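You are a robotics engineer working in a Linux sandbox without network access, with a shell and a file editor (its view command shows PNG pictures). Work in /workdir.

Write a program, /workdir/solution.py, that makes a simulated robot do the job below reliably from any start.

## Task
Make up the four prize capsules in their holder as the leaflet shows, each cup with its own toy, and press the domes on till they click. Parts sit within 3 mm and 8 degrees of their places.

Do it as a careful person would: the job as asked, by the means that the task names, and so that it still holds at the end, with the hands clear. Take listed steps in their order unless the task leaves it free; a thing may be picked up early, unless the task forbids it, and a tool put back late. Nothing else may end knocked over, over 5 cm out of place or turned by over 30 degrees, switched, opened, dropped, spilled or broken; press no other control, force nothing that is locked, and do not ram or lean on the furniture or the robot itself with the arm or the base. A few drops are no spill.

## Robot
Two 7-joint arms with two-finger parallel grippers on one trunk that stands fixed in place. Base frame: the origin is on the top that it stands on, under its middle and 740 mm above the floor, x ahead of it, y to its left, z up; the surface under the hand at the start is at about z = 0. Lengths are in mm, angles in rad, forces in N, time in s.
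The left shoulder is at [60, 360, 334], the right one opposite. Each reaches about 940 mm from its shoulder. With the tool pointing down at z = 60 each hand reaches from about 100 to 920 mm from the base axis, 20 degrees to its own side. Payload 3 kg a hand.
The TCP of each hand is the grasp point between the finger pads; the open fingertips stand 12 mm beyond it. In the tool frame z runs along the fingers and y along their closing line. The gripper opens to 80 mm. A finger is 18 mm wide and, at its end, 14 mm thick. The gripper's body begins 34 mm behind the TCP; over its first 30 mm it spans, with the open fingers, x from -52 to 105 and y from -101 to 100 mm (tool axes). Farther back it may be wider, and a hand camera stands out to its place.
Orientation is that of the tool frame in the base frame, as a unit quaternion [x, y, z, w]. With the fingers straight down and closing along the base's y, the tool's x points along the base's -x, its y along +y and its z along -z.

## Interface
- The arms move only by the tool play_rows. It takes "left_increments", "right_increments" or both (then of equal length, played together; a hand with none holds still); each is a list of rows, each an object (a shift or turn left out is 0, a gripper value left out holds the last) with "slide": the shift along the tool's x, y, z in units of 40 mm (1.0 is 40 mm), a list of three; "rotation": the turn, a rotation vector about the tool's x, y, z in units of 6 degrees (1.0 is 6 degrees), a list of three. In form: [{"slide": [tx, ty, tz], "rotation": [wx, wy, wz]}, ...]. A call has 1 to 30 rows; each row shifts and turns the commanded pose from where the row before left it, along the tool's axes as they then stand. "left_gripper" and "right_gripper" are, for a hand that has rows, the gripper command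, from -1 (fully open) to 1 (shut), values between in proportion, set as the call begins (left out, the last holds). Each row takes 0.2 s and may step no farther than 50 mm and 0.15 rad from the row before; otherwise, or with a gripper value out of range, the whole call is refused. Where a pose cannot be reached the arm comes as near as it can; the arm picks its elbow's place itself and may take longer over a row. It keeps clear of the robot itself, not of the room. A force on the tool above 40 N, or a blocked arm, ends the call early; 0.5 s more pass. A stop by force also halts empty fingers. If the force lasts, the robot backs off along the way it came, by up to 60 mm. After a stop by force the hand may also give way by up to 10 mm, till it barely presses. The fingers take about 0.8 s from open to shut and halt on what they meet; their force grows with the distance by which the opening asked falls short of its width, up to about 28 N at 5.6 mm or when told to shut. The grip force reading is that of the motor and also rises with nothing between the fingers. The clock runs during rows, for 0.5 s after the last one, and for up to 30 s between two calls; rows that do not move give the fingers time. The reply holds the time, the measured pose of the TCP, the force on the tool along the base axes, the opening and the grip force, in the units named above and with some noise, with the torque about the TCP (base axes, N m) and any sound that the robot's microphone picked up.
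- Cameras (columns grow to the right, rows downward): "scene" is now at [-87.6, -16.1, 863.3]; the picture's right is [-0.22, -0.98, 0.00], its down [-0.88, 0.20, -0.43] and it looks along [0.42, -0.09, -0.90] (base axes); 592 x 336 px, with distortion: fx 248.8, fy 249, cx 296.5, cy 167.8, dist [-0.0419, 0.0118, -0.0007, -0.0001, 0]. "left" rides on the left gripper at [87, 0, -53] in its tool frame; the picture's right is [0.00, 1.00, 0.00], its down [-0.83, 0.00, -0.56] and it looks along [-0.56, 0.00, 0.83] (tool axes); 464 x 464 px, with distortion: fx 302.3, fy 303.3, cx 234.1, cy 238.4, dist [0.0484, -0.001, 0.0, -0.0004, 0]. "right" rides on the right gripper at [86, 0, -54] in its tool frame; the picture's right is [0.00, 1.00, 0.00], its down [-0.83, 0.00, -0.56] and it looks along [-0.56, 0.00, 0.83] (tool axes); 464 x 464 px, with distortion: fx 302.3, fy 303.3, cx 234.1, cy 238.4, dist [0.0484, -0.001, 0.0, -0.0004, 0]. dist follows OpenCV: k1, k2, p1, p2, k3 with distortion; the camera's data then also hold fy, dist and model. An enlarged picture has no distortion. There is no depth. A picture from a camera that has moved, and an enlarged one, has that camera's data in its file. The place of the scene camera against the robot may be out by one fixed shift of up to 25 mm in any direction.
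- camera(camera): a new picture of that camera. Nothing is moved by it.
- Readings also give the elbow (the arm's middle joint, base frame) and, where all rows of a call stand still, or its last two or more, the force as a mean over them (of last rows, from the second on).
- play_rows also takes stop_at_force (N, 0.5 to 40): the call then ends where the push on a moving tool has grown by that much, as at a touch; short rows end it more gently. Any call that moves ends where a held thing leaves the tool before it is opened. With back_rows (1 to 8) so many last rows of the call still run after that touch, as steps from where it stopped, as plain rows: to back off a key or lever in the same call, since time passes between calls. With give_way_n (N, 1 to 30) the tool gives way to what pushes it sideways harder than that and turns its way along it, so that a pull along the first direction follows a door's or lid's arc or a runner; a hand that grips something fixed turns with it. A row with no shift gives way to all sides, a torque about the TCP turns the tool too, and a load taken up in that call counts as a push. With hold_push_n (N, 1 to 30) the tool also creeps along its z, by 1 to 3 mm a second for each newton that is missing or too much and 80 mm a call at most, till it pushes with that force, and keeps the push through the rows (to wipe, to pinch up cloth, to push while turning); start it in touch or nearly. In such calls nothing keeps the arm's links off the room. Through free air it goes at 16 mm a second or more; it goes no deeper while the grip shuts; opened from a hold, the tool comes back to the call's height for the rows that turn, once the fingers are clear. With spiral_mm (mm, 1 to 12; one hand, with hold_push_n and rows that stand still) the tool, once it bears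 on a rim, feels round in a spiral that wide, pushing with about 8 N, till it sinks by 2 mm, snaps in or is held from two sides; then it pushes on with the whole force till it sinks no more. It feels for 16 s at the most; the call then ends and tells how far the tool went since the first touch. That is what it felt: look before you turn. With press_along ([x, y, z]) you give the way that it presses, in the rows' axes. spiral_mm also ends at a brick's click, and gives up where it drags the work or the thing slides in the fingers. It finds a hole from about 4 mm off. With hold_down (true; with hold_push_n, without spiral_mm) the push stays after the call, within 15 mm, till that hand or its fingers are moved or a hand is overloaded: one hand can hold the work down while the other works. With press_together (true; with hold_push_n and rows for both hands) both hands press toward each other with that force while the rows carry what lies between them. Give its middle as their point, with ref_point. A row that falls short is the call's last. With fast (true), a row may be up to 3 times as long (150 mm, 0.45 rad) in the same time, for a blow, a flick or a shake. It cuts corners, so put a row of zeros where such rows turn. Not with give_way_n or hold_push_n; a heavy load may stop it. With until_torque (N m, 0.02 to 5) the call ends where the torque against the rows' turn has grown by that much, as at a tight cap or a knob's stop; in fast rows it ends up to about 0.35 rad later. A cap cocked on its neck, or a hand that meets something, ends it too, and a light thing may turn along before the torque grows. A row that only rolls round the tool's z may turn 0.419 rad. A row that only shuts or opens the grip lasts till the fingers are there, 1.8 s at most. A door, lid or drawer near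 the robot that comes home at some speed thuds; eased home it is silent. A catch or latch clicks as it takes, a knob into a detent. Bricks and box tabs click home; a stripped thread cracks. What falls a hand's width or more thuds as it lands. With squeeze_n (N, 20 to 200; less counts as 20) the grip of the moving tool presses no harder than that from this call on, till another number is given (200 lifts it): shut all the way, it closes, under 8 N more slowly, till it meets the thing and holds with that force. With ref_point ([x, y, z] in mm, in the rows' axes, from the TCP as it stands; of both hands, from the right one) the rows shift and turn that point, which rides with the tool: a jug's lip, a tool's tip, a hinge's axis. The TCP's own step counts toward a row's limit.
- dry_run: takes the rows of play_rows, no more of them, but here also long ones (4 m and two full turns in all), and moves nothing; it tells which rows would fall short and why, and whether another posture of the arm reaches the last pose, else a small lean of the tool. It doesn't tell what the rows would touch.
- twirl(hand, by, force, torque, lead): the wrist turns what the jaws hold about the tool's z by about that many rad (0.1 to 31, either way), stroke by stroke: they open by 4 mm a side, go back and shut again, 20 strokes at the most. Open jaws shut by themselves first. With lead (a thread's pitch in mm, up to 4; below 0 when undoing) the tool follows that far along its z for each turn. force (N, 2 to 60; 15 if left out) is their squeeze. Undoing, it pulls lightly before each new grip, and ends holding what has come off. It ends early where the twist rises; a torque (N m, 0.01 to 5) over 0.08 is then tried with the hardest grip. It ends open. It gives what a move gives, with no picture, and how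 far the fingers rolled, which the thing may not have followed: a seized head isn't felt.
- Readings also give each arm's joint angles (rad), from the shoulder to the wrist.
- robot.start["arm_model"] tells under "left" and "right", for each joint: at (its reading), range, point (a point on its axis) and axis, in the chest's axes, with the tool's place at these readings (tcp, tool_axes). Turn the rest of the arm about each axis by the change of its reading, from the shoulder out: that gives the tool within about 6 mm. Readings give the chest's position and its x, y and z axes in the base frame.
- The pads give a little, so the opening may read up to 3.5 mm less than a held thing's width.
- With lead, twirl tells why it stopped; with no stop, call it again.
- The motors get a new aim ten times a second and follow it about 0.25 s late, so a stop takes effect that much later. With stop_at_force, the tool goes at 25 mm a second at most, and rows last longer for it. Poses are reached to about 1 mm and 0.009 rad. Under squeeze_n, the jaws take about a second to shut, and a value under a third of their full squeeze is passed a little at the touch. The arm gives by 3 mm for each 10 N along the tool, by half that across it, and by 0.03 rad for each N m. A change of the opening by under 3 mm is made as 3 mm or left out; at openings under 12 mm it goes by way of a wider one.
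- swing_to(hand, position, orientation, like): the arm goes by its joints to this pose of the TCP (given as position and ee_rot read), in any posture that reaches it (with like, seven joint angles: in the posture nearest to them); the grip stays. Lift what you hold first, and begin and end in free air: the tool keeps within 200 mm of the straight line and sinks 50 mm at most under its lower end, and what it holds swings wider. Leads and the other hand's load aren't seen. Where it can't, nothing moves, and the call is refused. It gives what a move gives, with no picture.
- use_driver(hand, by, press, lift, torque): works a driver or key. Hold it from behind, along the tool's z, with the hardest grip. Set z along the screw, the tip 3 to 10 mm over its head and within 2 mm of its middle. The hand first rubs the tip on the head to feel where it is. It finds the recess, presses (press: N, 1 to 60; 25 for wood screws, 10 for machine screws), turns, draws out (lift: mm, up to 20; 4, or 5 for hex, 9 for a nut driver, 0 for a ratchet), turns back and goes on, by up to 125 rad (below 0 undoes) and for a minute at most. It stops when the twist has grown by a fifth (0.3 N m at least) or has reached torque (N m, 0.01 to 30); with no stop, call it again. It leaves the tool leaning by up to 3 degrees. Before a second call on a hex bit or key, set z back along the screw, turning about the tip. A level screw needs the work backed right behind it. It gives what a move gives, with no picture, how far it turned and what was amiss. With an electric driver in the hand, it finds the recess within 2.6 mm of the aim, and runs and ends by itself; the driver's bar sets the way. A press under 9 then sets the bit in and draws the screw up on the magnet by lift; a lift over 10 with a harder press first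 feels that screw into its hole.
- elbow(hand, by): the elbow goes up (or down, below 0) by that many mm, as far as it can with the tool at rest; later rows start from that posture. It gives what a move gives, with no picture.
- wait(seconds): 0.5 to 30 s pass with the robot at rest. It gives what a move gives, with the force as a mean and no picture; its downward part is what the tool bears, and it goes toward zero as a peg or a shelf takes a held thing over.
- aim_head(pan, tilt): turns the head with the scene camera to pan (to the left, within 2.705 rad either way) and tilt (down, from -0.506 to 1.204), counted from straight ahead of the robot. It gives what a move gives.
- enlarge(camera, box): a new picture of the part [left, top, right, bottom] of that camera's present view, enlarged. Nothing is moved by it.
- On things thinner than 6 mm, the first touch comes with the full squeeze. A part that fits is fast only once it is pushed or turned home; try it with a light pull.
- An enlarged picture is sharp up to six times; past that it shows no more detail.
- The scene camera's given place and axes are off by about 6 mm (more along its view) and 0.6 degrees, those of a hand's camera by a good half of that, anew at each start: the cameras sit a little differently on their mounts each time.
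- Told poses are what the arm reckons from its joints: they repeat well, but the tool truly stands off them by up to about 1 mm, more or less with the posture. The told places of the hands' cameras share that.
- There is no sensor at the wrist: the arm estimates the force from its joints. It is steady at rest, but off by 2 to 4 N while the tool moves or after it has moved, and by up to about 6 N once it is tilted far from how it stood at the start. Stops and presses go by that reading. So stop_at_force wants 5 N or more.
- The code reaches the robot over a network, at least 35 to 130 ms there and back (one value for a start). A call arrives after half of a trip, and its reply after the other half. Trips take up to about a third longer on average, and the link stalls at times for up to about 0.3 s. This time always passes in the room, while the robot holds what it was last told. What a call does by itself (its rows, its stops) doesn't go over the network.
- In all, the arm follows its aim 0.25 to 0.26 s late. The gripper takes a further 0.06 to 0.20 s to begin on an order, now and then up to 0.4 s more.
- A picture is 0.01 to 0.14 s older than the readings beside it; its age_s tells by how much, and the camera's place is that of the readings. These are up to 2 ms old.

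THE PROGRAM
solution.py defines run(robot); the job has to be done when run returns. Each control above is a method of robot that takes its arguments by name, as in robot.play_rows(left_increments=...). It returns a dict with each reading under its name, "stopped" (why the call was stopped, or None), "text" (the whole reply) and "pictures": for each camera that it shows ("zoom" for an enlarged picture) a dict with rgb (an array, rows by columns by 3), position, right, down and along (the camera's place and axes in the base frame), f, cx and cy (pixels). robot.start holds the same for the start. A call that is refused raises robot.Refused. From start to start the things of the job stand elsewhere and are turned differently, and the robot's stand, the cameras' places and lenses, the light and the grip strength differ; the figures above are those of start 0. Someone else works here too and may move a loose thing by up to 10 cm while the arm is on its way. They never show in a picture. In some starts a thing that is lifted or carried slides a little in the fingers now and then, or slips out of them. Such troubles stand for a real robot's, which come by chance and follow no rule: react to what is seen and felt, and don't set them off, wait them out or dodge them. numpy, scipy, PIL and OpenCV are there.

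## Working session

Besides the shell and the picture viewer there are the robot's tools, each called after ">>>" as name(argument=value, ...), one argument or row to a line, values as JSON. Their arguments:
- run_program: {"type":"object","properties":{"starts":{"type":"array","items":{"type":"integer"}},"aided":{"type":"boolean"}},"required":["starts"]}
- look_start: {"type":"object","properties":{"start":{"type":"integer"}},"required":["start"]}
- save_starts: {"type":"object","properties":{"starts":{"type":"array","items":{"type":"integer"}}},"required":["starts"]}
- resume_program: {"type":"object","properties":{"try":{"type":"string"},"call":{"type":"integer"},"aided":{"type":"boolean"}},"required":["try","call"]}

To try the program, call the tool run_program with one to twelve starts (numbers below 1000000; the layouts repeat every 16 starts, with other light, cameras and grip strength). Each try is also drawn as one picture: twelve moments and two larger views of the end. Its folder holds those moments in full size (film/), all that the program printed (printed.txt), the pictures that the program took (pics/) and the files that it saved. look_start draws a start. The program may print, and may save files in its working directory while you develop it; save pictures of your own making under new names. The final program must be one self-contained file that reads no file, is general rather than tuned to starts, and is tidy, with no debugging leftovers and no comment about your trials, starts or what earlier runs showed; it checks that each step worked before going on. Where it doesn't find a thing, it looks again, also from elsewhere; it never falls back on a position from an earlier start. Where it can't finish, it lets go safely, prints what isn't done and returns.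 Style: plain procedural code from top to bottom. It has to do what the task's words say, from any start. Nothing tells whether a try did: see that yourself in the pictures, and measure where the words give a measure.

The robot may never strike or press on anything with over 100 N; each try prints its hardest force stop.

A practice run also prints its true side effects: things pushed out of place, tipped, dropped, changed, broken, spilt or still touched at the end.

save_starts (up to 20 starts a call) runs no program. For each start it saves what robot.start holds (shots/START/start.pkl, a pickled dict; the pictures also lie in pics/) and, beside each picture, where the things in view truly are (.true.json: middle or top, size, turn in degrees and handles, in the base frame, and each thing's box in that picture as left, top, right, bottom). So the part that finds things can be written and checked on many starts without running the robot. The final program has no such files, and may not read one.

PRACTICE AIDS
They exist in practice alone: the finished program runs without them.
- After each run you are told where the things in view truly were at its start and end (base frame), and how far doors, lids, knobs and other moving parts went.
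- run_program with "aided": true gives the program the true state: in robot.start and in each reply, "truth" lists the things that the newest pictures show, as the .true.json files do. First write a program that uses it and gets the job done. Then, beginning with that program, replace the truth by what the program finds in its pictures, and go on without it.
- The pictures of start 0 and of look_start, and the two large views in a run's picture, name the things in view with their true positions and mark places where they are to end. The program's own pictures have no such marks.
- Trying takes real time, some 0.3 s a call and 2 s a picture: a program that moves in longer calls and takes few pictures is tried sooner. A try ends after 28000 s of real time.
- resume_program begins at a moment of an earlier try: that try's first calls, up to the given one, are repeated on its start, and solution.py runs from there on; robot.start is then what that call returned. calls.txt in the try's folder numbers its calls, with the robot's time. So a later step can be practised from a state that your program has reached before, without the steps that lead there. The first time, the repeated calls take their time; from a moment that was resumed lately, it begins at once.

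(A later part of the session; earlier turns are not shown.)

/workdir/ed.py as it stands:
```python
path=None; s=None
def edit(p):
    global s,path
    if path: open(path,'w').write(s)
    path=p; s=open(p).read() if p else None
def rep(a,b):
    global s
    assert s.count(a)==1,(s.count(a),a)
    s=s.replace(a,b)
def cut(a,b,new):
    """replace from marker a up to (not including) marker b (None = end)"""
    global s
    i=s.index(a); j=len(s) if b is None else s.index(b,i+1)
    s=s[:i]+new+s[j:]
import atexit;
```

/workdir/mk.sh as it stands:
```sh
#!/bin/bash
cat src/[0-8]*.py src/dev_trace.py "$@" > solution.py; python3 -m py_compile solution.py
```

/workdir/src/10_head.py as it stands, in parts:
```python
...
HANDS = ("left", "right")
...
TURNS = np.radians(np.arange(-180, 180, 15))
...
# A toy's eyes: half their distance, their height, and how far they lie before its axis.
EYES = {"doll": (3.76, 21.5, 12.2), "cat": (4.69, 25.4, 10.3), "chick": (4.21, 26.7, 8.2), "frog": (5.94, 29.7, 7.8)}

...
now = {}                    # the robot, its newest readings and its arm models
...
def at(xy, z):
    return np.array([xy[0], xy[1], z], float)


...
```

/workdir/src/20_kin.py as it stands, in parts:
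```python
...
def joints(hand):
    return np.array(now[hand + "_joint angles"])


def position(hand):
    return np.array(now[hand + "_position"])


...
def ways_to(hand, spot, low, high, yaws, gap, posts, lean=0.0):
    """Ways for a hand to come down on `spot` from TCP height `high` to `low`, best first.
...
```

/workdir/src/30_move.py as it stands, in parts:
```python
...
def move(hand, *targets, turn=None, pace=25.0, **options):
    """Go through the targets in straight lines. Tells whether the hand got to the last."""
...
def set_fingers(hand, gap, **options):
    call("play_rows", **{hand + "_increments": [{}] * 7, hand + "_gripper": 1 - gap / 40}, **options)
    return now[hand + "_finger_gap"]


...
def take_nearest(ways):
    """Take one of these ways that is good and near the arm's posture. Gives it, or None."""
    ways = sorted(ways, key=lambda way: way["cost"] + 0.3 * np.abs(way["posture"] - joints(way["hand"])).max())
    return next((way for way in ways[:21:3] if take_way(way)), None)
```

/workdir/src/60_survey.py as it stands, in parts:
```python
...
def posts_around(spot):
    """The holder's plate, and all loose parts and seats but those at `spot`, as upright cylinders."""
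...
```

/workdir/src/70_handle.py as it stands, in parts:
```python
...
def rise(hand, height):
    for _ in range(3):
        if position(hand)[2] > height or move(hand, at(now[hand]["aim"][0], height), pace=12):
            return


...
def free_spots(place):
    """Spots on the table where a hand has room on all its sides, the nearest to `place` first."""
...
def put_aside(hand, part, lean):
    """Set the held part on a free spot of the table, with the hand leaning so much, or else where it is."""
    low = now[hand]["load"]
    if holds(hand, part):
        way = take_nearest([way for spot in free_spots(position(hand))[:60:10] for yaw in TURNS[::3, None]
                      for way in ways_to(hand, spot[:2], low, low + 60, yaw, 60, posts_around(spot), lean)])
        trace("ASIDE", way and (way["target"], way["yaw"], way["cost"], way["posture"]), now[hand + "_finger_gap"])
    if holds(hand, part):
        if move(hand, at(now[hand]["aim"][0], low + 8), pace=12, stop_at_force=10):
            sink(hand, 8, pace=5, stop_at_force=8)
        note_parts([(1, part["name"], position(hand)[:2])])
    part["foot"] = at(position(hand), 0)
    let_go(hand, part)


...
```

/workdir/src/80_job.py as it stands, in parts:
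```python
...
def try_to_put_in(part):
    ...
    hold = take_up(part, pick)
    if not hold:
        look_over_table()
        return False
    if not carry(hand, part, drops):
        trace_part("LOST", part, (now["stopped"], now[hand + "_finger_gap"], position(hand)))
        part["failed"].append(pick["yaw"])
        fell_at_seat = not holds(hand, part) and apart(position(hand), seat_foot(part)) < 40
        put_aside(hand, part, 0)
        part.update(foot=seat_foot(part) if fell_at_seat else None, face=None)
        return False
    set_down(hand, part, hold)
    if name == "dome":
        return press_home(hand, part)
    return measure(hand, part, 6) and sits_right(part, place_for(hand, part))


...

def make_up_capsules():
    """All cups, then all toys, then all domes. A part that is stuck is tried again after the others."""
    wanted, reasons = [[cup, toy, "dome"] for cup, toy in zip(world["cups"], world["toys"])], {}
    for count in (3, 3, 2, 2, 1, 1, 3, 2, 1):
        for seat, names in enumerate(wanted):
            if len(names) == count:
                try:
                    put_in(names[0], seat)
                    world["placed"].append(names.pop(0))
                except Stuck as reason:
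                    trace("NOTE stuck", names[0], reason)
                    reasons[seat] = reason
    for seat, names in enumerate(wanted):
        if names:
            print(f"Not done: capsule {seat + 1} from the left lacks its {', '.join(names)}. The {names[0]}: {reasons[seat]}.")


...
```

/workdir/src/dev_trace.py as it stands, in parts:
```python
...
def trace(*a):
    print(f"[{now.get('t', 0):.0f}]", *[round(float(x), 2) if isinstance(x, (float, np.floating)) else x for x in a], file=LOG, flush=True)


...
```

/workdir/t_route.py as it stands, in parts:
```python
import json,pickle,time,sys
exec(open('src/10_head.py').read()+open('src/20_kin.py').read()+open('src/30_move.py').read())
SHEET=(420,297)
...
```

```bash
cd /workdir && for f in $(grep -l "left the tool" runs/0[2-4]*/trace.txt); do echo "## $f"; grep -B4 -A2 "left the tool" $f | grep -v "^--" | cut -c1-150 | head -9; done 2>/dev/null | head -90
```

```text
## runs/025_start0/trace.txt
[314]     7 0.15 [ 290.1 -199.5   93.1] [ 290.2 -199.4   93.2] 35.0 [2.9, -2.1, -3.7] None 
[317]     13 None [ 291.4 -200.6   61.5] [ 290.2 -199.4   93.2] 35.0 [1.0, -1.1, -0.1] None 
[318]     3 None [ 292.3 -199.4   51.1] [ 291.4 -200.6   61.5] 35.0 [0.9, -0.2, 0.9] None 
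[321]     7 0.35 [ 292.2 -199.4   51. ] [ 291.95 -199.79   51.23] 25.2 [0.8, -0.2, 0.7] None 
[322]     7 0.47 [ 292.7 -200.7   55.8] [ 291.95 -199.79   51.23] 15.4 [0.5, 0.2, 3.4] stopped in row 2 (left hand): the held thing left the tool; the
[322] NUDGE 90.0 (2, 0) 21 0.0 gap 15.4 [ 2.93 -0.7  39.8 ] 1.3 [0.5, 0.2, 3.4]
[324]     7 0.54 [ 293.1 -200.7   55.9] [ 291.95 -199.79   51.23] 18.7 [1.0, -0.5, -1.9] stopped in row 3 (left hand): the held thing left the tool; t
[326]     7 0.15 [ 293.1 -200.7   55.9] [ 291.95 -199.79   51.23] 33.6 [1.0, -0.7, -1.9] None 
[327]     3 None [ 290.8 -200.9   80.2] [ 291.95 -199.79   51.23] 33.6 [0.8, -1.5, -2.1] None 
## runs/035_start3/trace.txt
[290] sight cat 0.92 [-1.59 -3.02]
[290] face cat [ 234.55 -264.18    0.  ] 101.0 True | err [-0.45 -0.18  0.  ] tilt 0 yaw err -0.0
[297] face cat [ 234.48 -263.54    0.  ] 101.5 True | err [-0.52  0.46  0.  ] tilt 0 yaw err 0.5
[300] gripped 21.4 [0.25 0.28 0.2 ]
[302] STOPPED play_rows stopped in row 5 (left hand): the held thing left the tool; the commanded pose is now the measured one
[303] LOST cat [ 234.52 -264.09   45.5 ] 101.5 (None, 0.0) | err [ 34.52 -23.09  47.5 ] tilt 92 yaw err -74.5
[310] LOST cat [ 234.52 -264.09    0.  ] 101.5 0 | err [ 34.52 -23.09   2.  ] tilt 92 yaw err -74.5
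## runs/038_start3/trace.txt
[288] face cat [ 234.98 -263.45    0.  ] 101.0 True | err [-0.02  0.55  0.  ] tilt 0 yaw err 0.0
[295] face cat [ 234.79 -264.08    0.  ] 100.6 True | err [-0.21 -0.08  0.  ] tilt 0 yaw err -0.4
[298] gripped 21.4 [-0.38  0.65 -0.1 ]
[300] route 1
[301] STOPPED swing_to stopped (left hand): the held thing left the tool; the commanded pose is now the measured one
[301] swing left [340. -90.  92.] [ 1.01  0.36 -0.    2.29  0.    0.49  0.49] [ 1.25  0.59 -0.01  1.92  0.    0.64 -0.39] stopped (left hand): the hel
[301] LOST cat [ 264.87 -234.16   48.9 ] 116.0 ('stopped (left hand): the held thing left the tool; the commanded pose is now the measured one', 4.1) 
[308] LOST cat [ 264.87 -234.16    0.  ] 116.0 0 | err [61.87 -1.16  5.  ] tilt 92 yaw err -53.0
[308] route 2
## runs/040_start10/trace.txt
[400] sight frog 0.77 [-0.01 -0.33]
[400] face frog [147.92  38.49   0.  ] 134.9 True | err [-0.08  0.49  0.  ] tilt 0 yaw err -0.1
[407] face frog [148.57  37.93   0.  ] 135.2 True | err [ 0.57 -0.07  0.  ] tilt 0 yaw err 0.2
[410] gripped 22.9 [0.48 0.51 0.3 ]
[412] STOPPED play_rows stopped in row 4 (left hand): the held thing left the tool; the commanded pose is now the measured one
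[413] LOST frog [149.26  38.47  45.4 ] 135.3 (None, 0.6) | err [ 9.26 -2.53 45.4 ] tilt 0 yaw err -1.7
[420] LOST frog [149.26  38.47   0.  ] 135.3 0 | err [ 9.26 -2.53  0.  ] tilt 0 yaw err -1.7
## runs/040_start15/trace.txt
[166] band purple cup [240.53 219.99   0.  ] None 1.0 | err [-0.47  0.99  0.  ] tilt 0
[172] band purple cup [240.62 219.61   0.28] None 0.97 | err [-0.38  0.61  0.28] tilt 0
[175] gripped 49.7 [-0.03 -0.19 -0.  ]
[177] route 1
[178] STOPPED swing_to stopped (right hand): the held thing left the tool; the commanded pose is now the measured one
[178] swing right [340. -50.  72.] [0.83 0.21 0.   2.66 0.   0.27 0.05] [ 1.1   0.46  0.03  2.2  -0.01  0.48 -0.38] stopped (right hand): the held thi
[178] LOST purple cup [296.92 140.93  48.18] None ('stopped (right hand): the held thing left the tool; the commanded pose is now the measured one', 3
[185] LOST purple cup [296.92 140.93   0.  ] None 0 | err [ 24.92 -42.07   0.  ] tilt 0
[185] route 2
```

```bash
cd /workdir && cat > /tmp/p.py <<'E'
from ed import *
edit("src/10_head.py")
rep('EYES = {"doll": (3.76, 21.5, 12.2), "cat": (4.69, 25.4, 10.3), "chick": (4.21, 26.7, 8.2), "frog": (5.94, 29.7, 7.8)}',
    'EYES = {"doll": (3.76, 21.5, 12.8), "cat": (4.69, 25.4, 10.6), "chick": (4.21, 26.7, 7.8), "frog": (5.94, 29.7, 7.4)}')
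edit("src/30_move.py")
rep('hand + "_gripper": 1 - gap / 40}', 'hand + "_gripper": max(1 - gap / 40, -1)}')
edit("src/70_handle.py")
rep('''        way = take_nearest([way for spot in free_spots(position(hand))[:60:10] for yaw in TURNS[::3, None]
                      for way in ways_to(hand, spot[:2], low, low + 60, yaw, 60, posts_around(spot), lean)])
        trace("ASIDE", way and (way["target"], way["yaw"], way["cost"], way["posture"]), now[hand + "_finger_gap"])
''', '''        take_nearest([way for spot in free_spots(position(hand))[:60:10] for yaw in TURNS[::3, None]
                      for way in ways_to(hand, spot[:2], low, low + 60, yaw, 60, posts_around(spot), lean)])
        trace("ASIDE", position(hand), joints(hand), now[hand + "_finger_gap"])
''')
edit("src/80_job.py")
rep('''        put_aside(hand, part, 0)
        part.update(''', '''        put_aside(hand, part, 0)
        part.update(''')
rep('''                except Stuck as reason:
                    trace("NOTE stuck", names[0], reason)
                    reasons[seat] = reason
''', '''                except (Stuck, now["robot"].Refused) as reason:
                    trace("NOTE stuck", names[0], reason)
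                    reasons[seat] = reason
                    empty_hands()
''')
rep('''def make_up_capsules():''', '''def empty_hands():
    """Lower whatever a hand still holds till it touches, and let it go."""
    for hand in HANDS:
        if now[hand]["load"]:
            move(hand, at(position(hand), now[hand]["load"]), pace=5, stop_at_force=8)
            set_fingers(hand, 70)
            now[hand]["load"] = 0.0
            rise(hand, 130)


def make_up_capsules():''')
rep('''    except Stuck as reason:
        print(f"Nothing''', '''    except (Stuck, robot.Refused) as reason:
        print(f"Nothing''')
edit(None)
E
python3 /tmp/p.py; ./mk.sh
```

```text
(no output)
```

>>> run_program(
  starts=[17,18,22,23,26,27,28,29,32,36,37,40],
  aided=true,
)

```text
start 17: the program ran to its end; ended at 578 s after 420 calls; force stops 0; side effects: none; picture: runs/048_start17/film.png
truly, at the start (base frame, mm): pink capsule cup middle [233.0, 306.0, 13.0], turned 98.0 degrees; toy doll middle [262.0, -239.0, 16.0], turned 16.0 degrees; blue capsule cup middle [210.0, 135.0, 13.0], turned -11.0 degrees; toy cat middle [176.0, -242.0, 18.0], turned 148.0 degrees; orange capsule cup middle [445.0, -29.0, 13.0], turned -89.0 degrees; toy chick middle [367.0, -490.0, 16.0], turned -82.0 degrees; purple capsule cup middle [210.0, -93.0, 13.0], turned 52.0 degrees; toy frog middle [405.0, -182.0, 15.0], turned -104.0 degrees; clear capsule dome middle [428.0, -462.0, 16.0], turned -180.0 degrees; clear capsule dome middle [284.0, -431.0, 16.0], turned 121.0 degrees; clear capsule dome middle [395.0, -591.0, 16.0], turned -163.0 degrees; capsule leaflet middle [619.0, -154.0, 133.0], turned -89.0 degrees; gift box leaflet middle [901.0, 230.0,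 133.0], turned 90.0 degrees
truly, at the end (base frame, mm): pink capsule cup middle [340.0, -10.0, 25.0], turned -6.0 degrees; toy doll middle [339.0, -10.0, 32.0], turned -91.0 degrees; blue capsule cup middle [340.0, -89.0, 25.0], turned -11.0 degrees; toy cat middle [340.0, -90.0, 34.0], turned -90.0 degrees; orange capsule cup middle [340.0, -170.0, 25.0], turned -104.0 degrees; toy chick middle [340.0, -170.0, 32.0], turned -91.0 degrees; purple capsule cup middle [340.0, -249.0, 25.0], turned 82.0 degrees; toy frog middle [340.0, -249.0, 31.0], turned -91.0 degrees; clear capsule dome middle [340.0, -89.0, 50.0], turned 43.0 degrees; clear capsule dome middle [340.0, -170.0, 50.0], turned -150.0 degrees; clear capsule dome middle [340.0, -10.0, 50.0], turned -119.0 degrees; clear capsule dome middle [340.0, -249.0, 50.0], turned -103.0 degrees

start 18: the program ran to its end; ended at 546 s after 395 calls; force stops 0; side effects: none; picture: runs/048_start18/film.png
truly, at the start (base frame, mm): pink capsule cup middle [413.0, 207.0, 13.0], turned 65.0 degrees; toy doll middle [412.0, -326.0, 16.0], turned -104.0 degrees; blue capsule cup middle [484.0, 336.0, 13.0], turned -51.0 degrees; toy cat middle [473.0, 81.0, 18.0], turned 173.0 degrees; orange capsule cup middle [241.0, 124.0, 13.0], turned -25.0 degrees; toy chick middle [222.0, -39.0, 16.0], turned 14.0 degrees; purple capsule cup middle [283.0, 261.0, 13.0], turned -164.0 degrees; toy frog middle [481.0, 134.0, 15.0], turned 174.0 degrees; clear capsule dome middle [262.0, -409.0, 16.0], turned 126.0 degrees; clear capsule dome middle [175.0, -198.0, 16.0], turned 146.0 degrees; clear capsule dome middle [448.0, -25.0, 16.0], turned -136.0 degrees; clear capsule dome middle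 [406.0, -538.0, 16.0], turned 43.0 degrees; capsule leaflet middle [632.0, -27.0, 133.0], turned -88.0 degrees
truly, at the end (base frame, mm): pink capsule cup middle [340.0, 40.0, 25.0], turned 95.0 degrees; toy doll middle [341.0, 40.0, 32.0], turned -90.0 degrees; blue capsule cup middle [340.0, -40.0, 25.0], turned -66.0 degrees; toy cat middle [341.0, -40.0, 34.0], turned -90.0 degrees; orange capsule cup middle [341.0, -120.0, 25.0], turned -26.0 degrees; toy chick middle [340.0, -120.0, 32.0], turned -92.0 degrees; purple capsule cup middle [340.0, -200.0, 25.0], turned 137.0 degrees; toy frog middle [340.0, -200.0, 31.0], turned -88.0 degrees; clear capsule dome middle [341.0, -120.0, 50.0], turned -10.0 degrees; clear capsule dome middle [340.0, -40.0, 50.0], turned -169.0 degrees; clear capsule dome middle [340.0, 40.0, 50.0], turned -151.0 degrees; clear capsule dome middle [340.0, -200.0, 50.0], turned 73.0 degrees

start 22: the program ran to its end; ended at 593 s after 401 calls; force stops 0; side effects: none; picture: runs/048_start22/film.png
truly, at the start (base frame, mm): pink capsule cup middle [377.0, 467.0, 13.0], turned 85.0 degrees; toy doll middle [435.0, 416.0, 16.0], turned 0.0 degrees; blue capsule cup middle [432.0, 145.0, 13.0], turned -102.0 degrees; toy cat middle [226.0, 79.0, 18.0], turned -76.0 degrees; orange capsule cup middle [150.0, 227.0, 13.0], turned 35.0 degrees; toy chick middle [410.0, 349.0, 16.0], turned 172.0 degrees; purple capsule cup middle [246.0, 299.0, 13.0], turned 111.0 degrees; toy frog middle [250.0, -82.0, 15.0], turned 38.0 degrees; clear capsule dome middle [246.0, 192.0, 16.0], turned -79.0 degrees; clear capsule dome middle [157.0, -221.0, 16.0], turned 148.0 degrees; clear capsule dome middle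 [434.0, -230.0, 16.0], turned -76.0 degrees; clear capsule dome middle [115.0, -72.0, 16.0], turned 58.0 degrees; capsule leaflet middle [638.0, 183.0, 133.0], turned -85.0 degrees
truly, at the end (base frame, mm): pink capsule cup middle [339.0, 290.0, 25.0], turned 25.0 degrees; toy doll middle [339.0, 289.0, 32.0], turned -90.0 degrees; blue capsule cup middle [340.0, 209.0, 25.0], turned -87.0 degrees; toy cat middle [339.0, 209.0, 34.0], turned -90.0 degrees; orange capsule cup middle [340.0, 131.0, 25.0], turned -20.0 degrees; toy chick middle [340.0, 130.0, 32.0], turned -89.0 degrees; purple capsule cup middle [340.0, 50.0, 25.0], turned 21.0 degrees; toy frog middle [340.0, 50.0, 31.0], turned -90.0 degrees; clear capsule dome middle [339.0, 290.0, 50.0], turned -64.0 degrees; clear capsule dome middle [340.0, 50.0, 50.0], turned -150.0 degrees; clear capsule dome middle [340.0, 131.0, 50.0], turned 13.0 degrees; clear capsule dome middle [340.0, 209.0, 50.0], turned -168.0 degrees; dish cloth middle [551.0, -699.0, 41.0], its own corners [[393.0, -854.0, 41.0], [695.0, -857.0, 42.0], [704.0, -553.0, 41.0], [401.0, -551.0, 41.0]], 100% lying open

start 23: the program ran to its end; ended at 512 s after 376 calls; force stops 0; side effects: none; picture: runs/048_start23/film.png
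truly, at the start (base frame, mm): pink capsule cup middle [283.0, 445.0, 13.0], turned -3.0 degrees; toy doll middle [212.0, 161.0, 16.0], turned 22.0 degrees; blue capsule cup middle [449.0, 266.0, 13.0], turned -116.0 degrees; toy cat middle [245.0, -6.0, 18.0], turned -66.0 degrees; orange capsule cup middle [453.0, 88.0, 13.0], turned 87.0 degrees; toy chick middle [245.0, 66.0, 16.0], turned 149.0 degrees; purple capsule cup middle [194.0, 247.0, 13.0], turned 5.0 degrees; toy frog middle [90.0, -152.0, 15.0], turned 35.0 degrees; clear capsule dome middle [340.0, -482.0, 16.0], turned 24.0 degrees; clear capsule dome middle [284.0, -253.0, 16.0], turned -170.0 degrees; clear capsule dome middle [465.0, -270.0, 16.0], turned -32.0 degrees; clear capsule dome middle [259.0, -104.0, 16.0], turned 56.0 degrees; capsule leaflet middle [635.0, -38.0, 133.0], turned -85.0 degrees
truly, at the end (base frame, mm): pink capsule cup middle [340.0, 90.0, 25.0], turned -153.0 degrees; toy doll middle [340.0, 91.0, 32.0], turned -90.0 degrees; blue capsule cup middle [339.0, 10.0, 25.0], turned 169.0 degrees; toy cat middle [339.0, 9.0, 34.0], turned -91.0 degrees; orange capsule cup middle [340.0, -70.0, 25.0], turned 57.0 degrees; toy chick middle [340.0, -71.0, 32.0], turned -90.0 degrees; purple capsule cup middle [340.0, -150.0, 25.0], turned -69.0 degrees; toy frog middle [340.0, -150.0, 31.0], turned -90.0 degrees; clear capsule dome middle [340.0, -150.0, 50.0], turned 83.0 degrees; clear capsule dome middle [339.0, 10.0, 50.0], turned 145.0 degrees; clear capsule dome middle [340.0, -70.0, 50.0], turned -46.0 degrees; clear capsule dome middle [340.0, 90.0, 50.0], turned 86.0 degrees

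start 26: the program ran to its end; ended at 1739 s after 1445 calls; force stops 0; side effects: none; picture: runs/048_start26/film.png
truly, at the start (base frame, mm): pink capsule cup middle [257.0, 98.0, 13.0], turned -170.0 degrees; toy doll middle [469.0, -59.0, 16.0], turned -37.0 degrees; blue capsule cup middle [320.0, 425.0, 13.0], turned -54.0 degrees; toy cat middle [456.0, 64.0, 18.0], turned -99.0 degrees; orange capsule cup middle [436.0, 255.0, 13.0], turned 116.0 degrees; toy chick middle [422.0, -129.0, 16.0], turned -62.0 degrees; purple capsule cup middle [189.0, 218.0, 13.0], turned 127.0 degrees; toy frog middle [148.0, 38.0, 15.0], turned -135.0 degrees; clear capsule dome middle [425.0, -420.0, 16.0], turned 149.0 degrees; clear capsule dome middle [173.0, -211.0, 16.0], turned 71.0 degrees; clear capsule dome middle [267.0, -167.0, 16.0], turned -180.0 degrees; clear capsule dome middle [269.0, -301.0, 16.0], turned 69.0 degrees; capsule leaflet middle [623.0, -8.0, 133.0], turned -88.0 degrees; gift box leaflet middle [901.0, 330.0, 133.0], turned 90.0 degrees
truly, at the end (base frame, mm): pink capsule cup middle [340.0, 10.0, 25.0], turned -156.0 degrees; toy doll middle [340.0, 10.0, 32.0], turned -91.0 degrees; blue capsule cup middle [340.0, -70.0, 25.0], turned -87.0 degrees; toy cat middle [340.0, -70.0, 34.0], turned -90.0 degrees; orange capsule cup middle [340.0, -150.0, 25.0], turned 86.0 degrees; toy chick middle [340.0, -151.0, 32.0], turned -91.0 degrees; purple capsule cup middle [334.0, -237.0, 13.0], turned 62.0 degrees; toy frog middle [148.0, 38.0, 15.0], turned -135.0 degrees; clear capsule dome middle [425.0, -420.0, 16.0], turned 149.0 degrees; clear capsule dome middle [173.0, -211.0, 16.0], turned 71.0 degrees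; clear capsule dome middle [267.0, -167.0, 16.0], turned -180.0 degrees; clear capsule dome middle [269.0, -301.0, 16.0], turned 69.0 degrees
Not done: capsule 1 from the left lacks its dome. The dome: it doesn't get into its place.
Not done: capsule 2 from the left lacks its dome. The dome: it doesn't get into its place.
Not done: capsule 3 from the left lacks its dome. The dome: it doesn't get into its place.
Not done: capsule 4 from the left lacks its purple cup, frog, dome. The purple cup: it doesn't get into its place.

start 27: the program ran to its end; ended at 474 s after 361 calls; force stops 0; side effects: none; picture: runs/048_start27/film.png
truly, at the start (base frame, mm): pink capsule cup middle [423.0, 281.0, 13.0], turned -76.0 degrees; toy doll middle [333.0, -154.0, 16.0], turned 162.0 degrees; blue capsule cup middle [433.0, 142.0, 13.0], turned -175.0 degrees; toy cat middle [473.0, 37.0, 18.0], turned -103.0 degrees; orange capsule cup middle [44.0, 148.0, 13.0], turned 172.0 degrees; toy chick middle [204.0, 173.0, 16.0], turned -58.0 degrees; purple capsule cup middle [511.0, 379.0, 13.0], turned 102.0 degrees; toy frog middle [450.0, -31.0, 15.0], turned -83.0 degrees; clear capsule dome middle [209.0, 58.0, 16.0], turned -41.0 degrees; clear capsule dome middle [255.0, -274.0, 16.0], turned 118.0 degrees; clear capsule dome middle [404.0, -189.0, 16.0], turned 42.0 degrees; clear capsule dome middle [117.0, -177.0, 16.0], turned 58.0 degrees; capsule leaflet middle [621.0, -46.0, 133.0], turned -95.0 degrees
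truly, at the end (base frame, mm): pink capsule cup middle [340.0, 190.0, 25.0], turned -46.0 degrees; toy doll middle [340.0, 190.0, 32.0], turned -90.0 degrees; blue capsule cup middle [340.0, 110.0, 25.0], turned -160.0 degrees; toy cat middle [340.0, 110.0, 34.0], turned -90.0 degrees; orange capsule cup middle [340.0, 30.0, 25.0], turned 82.0 degrees; toy chick middle [340.0, 30.0, 32.0], turned -91.0 degrees; purple capsule cup middle [340.0, -50.0, 25.0], turned 87.0 degrees; toy frog middle [340.0, -49.0, 31.0], turned -92.0 degrees; clear capsule dome middle [340.0, 190.0, 50.0], turned -26.0 degrees; clear capsule dome middle [340.0, -50.0, 50.0], turned 177.0 degrees; clear capsule dome middle [340.0, 110.0, 50.0], turned 102.0 degrees; clear capsule dome middle [340.0, 30.0, 50.0], turned 119.0 degrees; dish cloth middle [551.0, -799.0, 41.0], its own corners [[392.0, -954.0, 41.0], [695.0, -957.0, 42.0], [703.0, -653.0, 41.0], [401.0, -651.0, 41.0]], 100% lying open

start 28: the program ran to its end; ended at 527 s after 368 calls; force stops 0; side effects: none; picture: runs/048_start28/film.png
truly, at the start (base frame, mm): pink capsule cup middle [241.0, 226.0, 13.0], turned -121.0 degrees; toy doll middle [253.0, -387.0, 16.0], turned 116.0 degrees; blue capsule cup middle [336.0, 318.0, 13.0], turned 21.0 degrees; toy cat middle [432.0, -223.0, 18.0], turned 48.0 degrees; orange capsule cup middle [435.0, 86.0, 13.0], turned 164.0 degrees; toy chick middle [264.0, -124.0, 16.0], turned -76.0 degrees; purple capsule cup middle [110.0, 47.0, 13.0], turned 175.0 degrees; toy frog middle [185.0, -26.0, 15.0], turned -153.0 degrees; clear capsule dome middle [455.0, -288.0, 16.0], turned 75.0 degrees; clear capsule dome middle [435.0, -114.0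, 16.0], turned -67.0 degrees; clear capsule dome middle [160.0, -190.0, 16.0], turned 21.0 degrees; capsule leaflet middle [630.0, -213.0, 133.0], turned -91.0 degrees
truly, at the end (base frame, mm): pink capsule cup middle [339.0, -10.0, 25.0], turned 175.0 degrees; toy doll middle [340.0, -9.0, 32.0], turned -90.0 degrees; blue capsule cup middle [340.0, -89.0, 25.0], turned 66.0 degrees; toy cat middle [340.0, -89.0, 34.0], turned -90.0 degrees; orange capsule cup middle [340.0, -169.0, 25.0], turned 165.0 degrees; toy chick middle [340.0, -170.0, 32.0], turned -90.0 degrees; purple capsule cup middle [341.0, -250.0, 25.0], turned -95.0 degrees; toy frog middle [340.0, -250.0, 31.0], turned -90.0 degrees; clear capsule dome middle [340.0, -169.0, 50.0], turned 15.0 degrees; clear capsule dome middle [341.0, -250.0, 50.0], turned -23.0 degrees; clear capsule dome middle [339.0, -10.0, 50.0], turned 50.0 degrees; clear capsule dome middle [340.0, -89.0, 50.0], turned 56.0 degrees

start 29: the program ran to its end; ended at 535 s after 391 calls; force stops 0; side effects: none; picture: runs/048_start29/film.png
truly, at the start (base frame, mm): pink capsule cup middle [81.0, 93.0, 13.0], turned -43.0 degrees; toy doll middle [318.0, -171.0, 16.0], turned 13.0 degrees; blue capsule cup middle [444.0, 70.0, 13.0], turned -176.0 degrees; toy cat middle [517.0, 377.0, 18.0], turned -159.0 degrees; orange capsule cup middle [433.0, 288.0, 13.0], turned 9.0 degrees; toy chick middle [408.0, 150.0, 16.0], turned -120.0 degrees; purple capsule cup middle [245.0, 430.0, 13.0], turned 5.0 degrees; toy frog middle [234.0, 263.0, 15.0], turned 78.0 degrees; clear capsule dome middle [425.0, -132.0, 16.0], turned -140.0 degrees; clear capsule dome middle [185.0, -147.0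, 16.0], turned 89.0 degrees; clear capsule dome middle [153.0, -53.0, 16.0], turned 27.0 degrees; clear capsule dome middle [359.0, -323.0, 16.0], turned -132.0 degrees; capsule leaflet middle [625.0, 97.0, 133.0], turned -83.0 degrees
truly, at the end (base frame, mm): pink capsule cup middle [340.0, 190.0, 25.0], turned 152.0 degrees; toy doll middle [341.0, 190.0, 32.0], turned -90.0 degrees; blue capsule cup middle [340.0, 110.0, 25.0], turned -161.0 degrees; toy cat middle [340.0, 110.0, 34.0], turned -89.0 degrees; orange capsule cup middle [341.0, 30.0, 25.0], turned 54.0 degrees; toy chick middle [340.0, 30.0, 32.0], turned -90.0 degrees; purple capsule cup middle [340.0, -50.0, 25.0], turned 140.0 degrees; toy frog middle [340.0, -50.0, 31.0], turned -90.0 degrees; clear capsule dome middle [340.0, 110.0, 50.0], turned -94.0 degrees; clear capsule dome middle [341.0, 30.0, 50.0], turned 134.0 degrees; clear capsule dome middle [340.0, 190.0, 50.0], turned 42.0 degrees; clear capsule dome middle [340.0, -50.0, 50.0], turned -57.0 degrees; dish cloth middle [551.0, -799.0, 41.0], its own corners [[393.0, -954.0, 41.0], [696.0, -957.0, 42.0], [704.0, -653.0, 41.0], [401.0, -651.0, 41.0]], 100% lying open

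start 32: the program ran to its end; ended at 570 s after 408 calls; force stops 0; side effects: none; picture: runs/048_start32/film.png
truly, at the start (base frame, mm): pink capsule cup middle [82.0, 184.0, 13.0], turned 34.0 degrees; toy doll middle [198.0, -45.0, 16.0], turned 23.0 degrees; blue capsule cup middle [312.0, 185.0, 13.0], turned 163.0 degrees; toy cat middle [306.0, 258.0, 18.0], turned 10.0 degrees; orange capsule cup middle [229.0, 289.0, 13.0], turned -108.0 degrees; toy chick middle [118.0, -204.0, 16.0], turned 118.0 degrees; purple capsule cup middle [391.0, 300.0, 13.0], turned -136.0 degrees; toy frog middle [197.0, 8.0, 15.0], turned 126.0 degrees; clear capsule dome middle [216.0, -342.0, 16.0], turned 37.0 degrees; clear capsule dome middle [400.0, -273.0, 16.0], turned 149.0 degrees; clear capsule dome middle [82.0, -117.0, 16.0], turned 34.0 degrees; clear capsule dome middle [193.0, -434.0, 16.0], turned -82.0 degrees; capsule leaflet middle [575.0, 34.0, 133.0], turned -83.0 degrees; gift box leaflet middle [851.0, 280.0, 133.0], turned 90.0 degrees
truly, at the end (base frame, mm): pink capsule cup middle [290.0, 40.0, 25.0], turned -11.0 degrees; toy doll middle [290.0, 40.0, 32.0], turned -91.0 degrees; blue capsule cup middle [290.0, -40.0, 25.0], turned 179.0 degrees; toy cat middle [290.0, -40.0, 34.0], turned -90.0 degrees; orange capsule cup middle [290.0, -120.0, 25.0], turned 161.0 degrees; toy chick middle [290.0, -120.0, 32.0], turned -91.0 degrees; purple capsule cup middle [290.0, -199.0, 25.0], turned -136.0 degrees; toy frog middle [289.0, -199.0, 31.0], turned -90.0 degrees; clear capsule dome middle [290.0, -120.0, 50.0], turned 136.0 degrees; clear capsule dome middle [290.0, -40.0, 50.0], turned 120.0 degrees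; clear capsule dome middle [290.0, 40.0, 50.0], turned 170.0 degrees; clear capsule dome middle [290.0, -199.0, 50.0], turned -179.0 degrees

start 36: the program ran to its end; ended at 587 s after 431 calls; force stops 0; side effects: none; picture: runs/048_start36/film.png
truly, at the start (base frame, mm): pink capsule cup middle [472.0, 117.0, 13.0], turned -42.0 degrees; toy doll middle [256.0, -126.0, 16.0], turned -85.0 degrees; blue capsule cup middle [175.0, 4.0, 13.0], turned -136.0 degrees; toy cat middle [269.0, -25.0, 18.0], turned -21.0 degrees; orange capsule cup middle [429.0, -102.0, 13.0], turned 145.0 degrees; purple capsule cup middle [175.0, 261.0, 13.0], turned -96.0 degrees; toy frog middle [239.0, -208.0, 15.0], turned -13.0 degrees; clear capsule dome middle [277.0, -377.0, 16.0], turned -28.0 degrees; clear capsule dome middle [438.0, -273.0, 16.0], turned 34.0 degrees; clear capsule dome middle [173.0, -101.0, 16.0], turned -152.0 degrees; clear capsule dome middle [377.0, -432.0, 16.0], turned -120.0 degrees; capsule leaflet middle [624.0, -155.0, 133.0], turned -96.0 degrees; gift box leaflet middle [901.0, 230.0, 133.0], turned 90.0 degrees
truly, at the end (base frame, mm): pink capsule cup middle [340.0, -11.0, 25.0], turned -117.0 degrees; toy doll middle [340.0, -10.0, 32.0], turned -90.0 degrees; blue capsule cup middle [340.0, -91.0, 25.0], turned -150.0 degrees; toy cat middle [340.0, -90.0, 34.0], turned -90.0 degrees; orange capsule cup middle [341.0, -170.0, 25.0], turned 130.0 degrees; toy chick middle [341.0, -170.0, 32.0], turned -91.0 degrees; purple capsule cup middle [340.0, -250.0, 25.0], turned 150.0 degrees; toy frog middle [341.0, -250.0, 31.0], turned -91.0 degrees; clear capsule dome middle [341.0, -170.0, 50.0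], turned -13.0 degrees; clear capsule dome middle [340.0, -91.0, 50.0], turned -26.0 degrees; clear capsule dome middle [340.0, -11.0, 50.0], turned -137.0 degrees; clear capsule dome middle [340.0, -250.0, 50.0], turned -91.0 degrees

start 37: the program ran to its end; ended at 549 s after 393 calls; force stops 0; side effects: none; picture: runs/048_start37/film.png
truly, at the start (base frame, mm): pink capsule cup middle [217.0, 192.0, 13.0], turned -25.0 degrees; toy doll middle [441.0, -195.0, 16.0], turned 13.0 degrees; blue capsule cup middle [428.0, 73.0, 13.0], turned -120.0 degrees; toy cat middle [130.0, -204.0, 18.0], turned -153.0 degrees; orange capsule cup middle [318.0, 124.0, 13.0], turned -47.0 degrees; toy chick middle [194.0, -335.0, 16.0], turned 66.0 degrees; purple capsule cup middle [248.0, -148.0, 13.0], turned -75.0 degrees; toy frog middle [439.0, -41.0, 15.0], turned -47.0 degrees; clear capsule dome middle [433.0, -486.0, 16.0], turned 76.0 degrees; clear capsule dome middle [244.0, -263.0, 16.0], turned -140.0 degrees; clear capsule dome middle [442.0, -336.0, 16.0], turned -108.0 degrees; capsule leaflet middle [621.0, -170.0, 133.0], turned -98.0 degrees
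truly, at the end (base frame, mm): pink capsule cup middle [340.0, -110.0, 25.0], turned -85.0 degrees; toy doll middle [339.0, -110.0, 32.0], turned -91.0 degrees; blue capsule cup middle [340.0, -189.0, 25.0], turned -120.0 degrees; toy cat middle [340.0, -190.0, 34.0], turned -90.0 degrees; orange capsule cup middle [340.0, -270.0, 25.0], turned -17.0 degrees; toy chick middle [341.0, -270.0, 32.0], turned -91.0 degrees; purple capsule cup middle [340.0, -350.0, 25.0], turned -75.0 degrees; toy frog middle [341.0, -350.0, 31.0], turned -90.0 degrees; clear capsule dome middle [340.0, -350.0, 50.0], turned -101.0 degrees; clear capsule dome middle [340.0, -270.0, 50.0], turned 137.0 degrees; clear capsule dome middle [340.0, -110.0, 50.0], turned -155.0 degrees; clear capsule dome middle [340.0, -189.0, 50.0], turned -48.0 degrees

start 40: the program ran to its end; ended at 566 s after 396 calls; force stops 0; side effects: none; picture: runs/048_start40/film.png
truly, at the start (base frame, mm): pink capsule cup middle [146.0, 130.0, 13.0], turned 128.0 degrees; toy doll middle [427.0, -299.0, 16.0], turned -81.0 degrees; blue capsule cup middle [529.0, 77.0, 13.0], turned -110.0 degrees; toy cat middle [292.0, 79.0, 18.0], turned -73.0 degrees; orange capsule cup middle [144.0, 32.0, 13.0], turned 153.0 degrees; toy chick middle [240.0, -253.0, 16.0], turned 96.0 degrees; purple capsule cup middle [393.0, -8.0, 13.0], turned 168.0 degrees; clear capsule dome middle [416.0, -388.0, 16.0], turned 153.0 degrees; clear capsule dome middle [467.0, -677.0, 16.0], turned -97.0 degrees; capsule leaflet middle [609.0, -202.0, 133.0], turned -78.0 degrees; gift box leaflet middle [901.0, 130.0, 133.0], turned 90.0 degrees
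truly, at the end (base frame, mm): pink capsule cup middle [340.0, -109.0, 25.0], turned 75.0 degrees; toy doll middle [341.0, -110.0, 32.0], turned -90.0 degrees; blue capsule cup middle [340.0, -189.0, 25.0], turned -95.0 degrees; toy cat middle [340.0, -189.0, 34.0], turned -91.0 degrees; orange capsule cup middle [341.0, -270.0, 25.0], turned 153.0 degrees; toy chick middle [341.0, -270.0, 32.0], turned -91.0 degrees; purple capsule cup middle [341.0, -350.0, 25.0], turned 122.0 degrees; toy frog middle [341.0, -350.0, 31.0], turned -90.0 degrees; clear capsule dome middle [340.0, -109.0, 50.0], turned 169.0 degrees; clear capsule dome middle [341.0, -270.0, 50.0], turned -98.0 degrees; clear capsule dome middle [341.0, -350.0, 50.0], turned -98.0 degrees; clear capsule dome middle [340.0, -189.0, 50.0], turned -34.0 degrees
```

```bash
cd /workdir && python3 sm.py 048
```

```text
## runs/048_start17 
[188] SET RIGHT doll 0.77 [0.03 1.56 0.  ] -1.09  <doll 0 >
[302] SET RIGHT frog -0.19 [ 2.64 -0.45  0.  ] 80.31  <frog 3 >
[332] BRING OUT dome left 0.42 16 5.41 [ 196.  -388.5    0. ]
[351] STOPPED play_rows  3 (right hand):   <dome 0 >
[351] NOTE grip failed dome False 68.6 [-0.38 -0.19 21.1 ]  <dome 0 >
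cup 0.2 dol 0.9/-1 dom 0.2 | cup 0.8 cat 0.2/0 dom 0.8 | cup 0.3 chi 0.3/-1 dom 0.3 | cup 1.0 fro 1.0/-1 dom 1.0 [578]
## runs/048_start18 
[216] held [2.98 0.03 0.01] -1.12  <cat 1 >
[220] STOPPED play_rows  7 (left hand):   <cat 1 >
[227] SET RIGHT cat -0.04 [-2.03  1.1  -0.  ] 61.45  <cat 1 >
[327] SET RIGHT frog -2.2 [-1.52  0.89 -0.  ] 59.79  <frog 3 >
cup 0.5 dol 1.4/0 dom 0.5 | cup 0.4 cat 1.1/0 dom 0.4 | cup 0.9 chi 0.4/-2 dom 0.9 | cup 0.6 fro 0.6/2 dom 0.6 [546]
## runs/048_start22 
[286] held [-0.01  0.93  0.  ] -4.83  <chick 2 >
[298] SET RIGHT chick 4.6 [-0.01  1.11  0.  ] -4.7  <chick 2 >
[358] SET RIGHT frog -0.55 [ 1.35 -1.2  -0.  ] 48.46  <frog 3 >
cup 1.5 dol 1.9/0 dom 1.5 | cup 1.2 cat 1.7/0 dom 1.2 | cup 0.9 chi 0.2/1 dom 0.9 | cup 0.2 fro 0.2/0 dom 0.2 [593]
## runs/048_start23 
[304] SET RIGHT frog 0.48 [ 3.04 -1.39 -0.  ] 65.45  <frog 3 >
cup 0.5 dol 1.2/0 dom 0.5 | cup 0.8 cat 1.2/-1 dom 0.8 | cup 0.2 chi 0.9/0 dom 0.2 | cup 0.5 fro 0.5/0 dom 0.5 [512]
## runs/048_start26 me: it doesn't get into its place.
Not done: capsule 4 from the left lacks its purple cup, frog, dome. The purple cup: it doesn't get into its place.
[26] calibrated left 3 [ 339.61 -110.58   -0.01] 0.78 [ 0.26 -5.53  8.66 -0.29  0.05  0.  ]
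[45] calibrated right 3 [ 340.26 -109.62    0.  ] 0.79 [-2.5  -3.61  8.23  0.04 -0.11  0.04]
[67] STOPPED play_rows  4 (right hand):   <pink cup 0 >
[102] STOPPED swing_to stopped (left hand): the held thing left the tool  <blue cup 1 >
[102] LOST blue cup [319.91 425.09   0.1 ] None ('stopped (left hand): the held thing left the tool  <blue cup 1 >
[225] NOTE grip failed purple cup False 69.2 [0.09 0.34 0.3 ]  <purple cup 3 >
[367] NOTE stuck purple cup it doesn't get into its place  <purple cup 3 >
[533] NOTE stuck purple cup it doesn't get into its place  <purple cup 3 >
[637] refused  <dome 0 >
[643] BRING OUT dome left 0.42 10 10.74 [ 173.5 -292.5    0. ]
[666] refused  <dome 0 >
[673] BRING OUT dome left 0.42 10 10.74 [ 173.5 -292.5    0. ]
[696] refused  <dome 0 >
[703] BRING OUT dome left 0.42 10 10.74 [ 173.5 -292.5    0. ]
... 68 more
 [1739]
## runs/048_start27 
[104] route None  <orange cup 2 >
[104] route None  <orange cup 2 >
cup 0.7 dol 0.7/0 dom 0.7 | cup 0.4 cat 0.4/0 dom 0.4 | cup 0.1 chi 0.1/-1 dom 0.1 | cup 0.3 fro 1.0/-2 dom 0.3 [474]
## runs/048_start28 

cup 0.8 dol 1.2/0 dom 0.8 | cup 1.1 cat 1.1/0 dom 1.1 | cup 1.1 chi 0.2/0 dom 1.1 | cup 1.0 fro 0.1/0 dom 1.0 [527]
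## runs/048_start29 
[324] SET RIGHT frog 0.67 [0.93 1.13 0.  ] -39.5  <frog 3 >
cup 0.4 dol 1.4/0 dom 0.4 | cup 0.1 cat 0.1/1 dom 0.1 | cup 0.8 chi 0.2/0 dom 0.8 | cup 0.5 fro 0.5/0 dom 0.5 [534]
## runs/048_start32 
[400] BRING OUT dome left 0.42 4 29.67 [ 215.5 -342.     0. ]
[481] BRING OUT dome right 0.3 3 19.65 [ 197.5 -433.5    0. ]
cup 0.2 dol 0.2/-1 dom 0.2 | cup 0.1 cat 0.1/0 dom 0.1 | cup 0.1 chi 0.1/-1 dom 0.1 | cup 0.9 fro 1.2/0 dom 0.9 [570]
## runs/048_start36 
[135] BRING OUT purple cup right 0.42 4 22.12 [172. 261.   0.]
[250] POSE cat [268.03 -25.12   0.  ] None [(0.21, array([ 0., 22.])), (1.65, array([152., 113.])), (1.7, array([ 71., -40.])), (0  <cat 1 >
[255] BRING OUT cat left 0 0 95.58 [268.03 -25.12   0.  ]
cup 1.4 dol 0.6/0 dom 1.4 | cup 1.3 cat 0.3/0 dom 1.3 | cup 0.8 chi 0.8/-1 dom 0.8 | cup 0.7 fro 0.4/-1 dom 0.7 [587]
## runs/048_start37 
[105] held (3, 0.1) 0.73 [ 6.13  2.1  -0.54] [2.08 0.  ] 0.5  <blue cup 1 >
[109] STOPPED play_rows  4 (left hand):   <blue cup 1 >
[238] STOPPED play_rows  7 (left hand):   <cat 1 >
[258] BRING OUT chick left 0.42 4 7.88 [ 194.76 -334.31    0.  ]
[344] SET RIGHT frog -0.44 [-4.31  1.8  -0.  ] 67.29  <frog 3 >
cup 1.1 dol 2.1/-1 dom 1.1 | cup 1.2 cat 0.8/0 dom 1.2 | cup 0.6 chi 0.5/-1 dom 0.6 | cup 0.3 fro 0.7/0 dom 0.3 [549]
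## runs/048_start40 
[312] SET RIGHT frog 0.17 [2.59 0.72 0.  ] -74.38  <frog 3 >
[390] BRING OUT dome right 0.42 10 4.71 [ 182.74 -390.08    0.  ]
cup 1.8 dol 0.4/0 dom 1.8 | cup 1.6 cat 1.6/-1 dom 1.6 | cup 0.5 chi 0.5/-1 dom 0.5 | cup 0.8 fro 0.8/0 dom 0.8 [566]
```

```bash
cd /workdir && grep -v "swing\|route" runs/048_start26/trace.txt | awk -F'[][]' '$2>=88 && $2<=260' | cut -c1-190 | grep -v "line up" | head -70
```

```text
[90] sight blue cup 0.89 [-6.  6.]
[90] band blue cup [319.85 425.19   0.  ] None 1.0 | err [-0.15  0.19  0.  ] tilt 0
[96] band blue cup [319.91 425.09   0.1 ] None 1.0 | err [-0.09  0.09  0.1 ] tilt 0
[99] gripped 48.8 [-0.15  0.31 -0.  ]
[102] LOST blue cup [319.91 425.09   0.1 ] None ('stopped (left hand): the held thing left the tool; the commanded pose is now the measured one', 30.6, array([356.6, 379.5,  67.6])) | err [-
[115] ===== blue cup 1 [370.  307.5   0. ]
[123] sight blue cup 0.67 [ 1.5 76.5]
[130] sight blue cup 0.79 [0. 0.]
[130] band blue cup [368.85 385.67   0.  ] None 1.0 | err [ 0.85 -0.33  0.  ] tilt 0
[136] band blue cup [369.04 385.81   0.35] None 1.0 | err [ 1.04 -0.19  0.35] tilt 0
[139] gripped 48.1 [-0.05  0.23  0.3 ]
[143] under seat [-0.06 -1.22  0.  ] 0.44
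[143] held (3, 0.1) 0.73 [-0.9   0.17  0.41] [-0.06 -0.13] 1.0
[143] over blue cup [339.63 -70.13  48.05] None 0 | err [-0.37 -1.13  0.05] tilt 0
[147] down [0.09 0.1  0.55] None 48.1
[152] band blue cup [340.68 -71.    12.  ] None 0.99 | err [ 0.68 -1.    0.  ] tilt 0
[152] under seat [ 0.07 -0.99  0.  ] 0.4
[152] sits blue cup [ 0.42 -0.4   0.  ] 0.0
[152] ===== orange cup 2 [437.5 175.5   0. ]
[155] sight orange cup 0.85 [ 1.5 75. ]
[157] sight orange cup 1.0 [0. 3.]
[157] band orange cup [436.87 254.2    0.  ] None 1.0 | err [ 0.87 -0.8   0.  ] tilt 0
[163] band orange cup [436.66 253.84   0.21] None 0.9 | err [ 0.66 -1.16  0.21] tilt 0
[166] gripped 48.2 [-0.27 -0.4   0.1 ]
[169] under seat [-0.47 -1.08  0.  ] 0.47
[169] held (3, 0.1) 0.73 [-0.91  0.07  0.32] [-0.41 -0.12] 1.0
[169] over orange cup [ 339.9  -150.14   47.91] None 0 | err [-0.1  -1.14 -0.09] tilt 0
[173] down [-0.16  0.05  0.41] None 48.2
[178] band orange cup [ 340.21 -150.55   12.  ] None 1.0 | err [ 0.21 -0.55  0.  ] tilt 0
[178] under seat [-0.4 -0.9  0. ] 0.43
[178] sits orange cup [ 0.29 -0.03  0.  ] 0.0
[178] ===== purple cup 3 [193. 141.   0.]
[187] sight purple cup 0.56 [-1.5 73.5]
[190] sight purple cup 0.88 [-4.5  7.5]
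[190] band purple cup [188.6  218.27  -0.  ] None 1.0 | err [-0.4   0.27 -0.  ] tilt 0
[196] band purple cup [188.51 219.01   0.5 ] None 0.99 | err [-0.49  1.01  0.5 ] tilt 0
[199] gripped 48.4 [ 0.4  -0.07 -0.2 ]
[203] under seat [4.79 3.34 0.  ] 0.06
[203] held (3, 0.1) 0.73 [-1.49  0.38  0.58] [ 0.33 -0.55] 1.0
[203] over purple cup [ 341.37 -229.43   48.4 ] None 0 | err [0.37 0.57 0.4 ] tilt 0
[206] down [ 0.21 -0.02  0.7 ] None 48.4
[212] band purple cup [ 340.67 -229.63   12.  ] None 0.15 | err [ 6.67  7.37 12.  ] tilt 0
[212] ===== purple cup 3 [ 340.67 -229.63   12.  ]
[219] band purple cup [ 341.31 -226.74   12.  ] None 0.31 | err [ 7.31 10.26 12.  ] tilt 0
[219] under seat [-1.24 -1.69 -0.  ] 0.11
[219] sits purple cup [ 0.85  2.88 -0.  ] 0.0
[225] band purple cup [ 341.31 -226.74   12.  ] None 0.19 | err [ 7.31 10.26 12.  ] tilt 0
[225] NOTE grip failed purple cup False 69.2 [0.09 0.34 0.3 ]
[236] ===== purple cup 3 [ 341.31 -226.74   12.  ]
[243] band purple cup [ 341.31 -226.74   12.  ] None 0.14 | err [ 7.31 10.26 12.  ] tilt 0
[243] ===== purple cup 3 [ 335.5 -318.     0. ]
[246] sight purple cup 0.09 [-33.   61.5]
[251] ===== purple cup 3 [ 335.5 -318.     0. ]
[258] sight purple cup 0.1 [-33.   61.5]
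```

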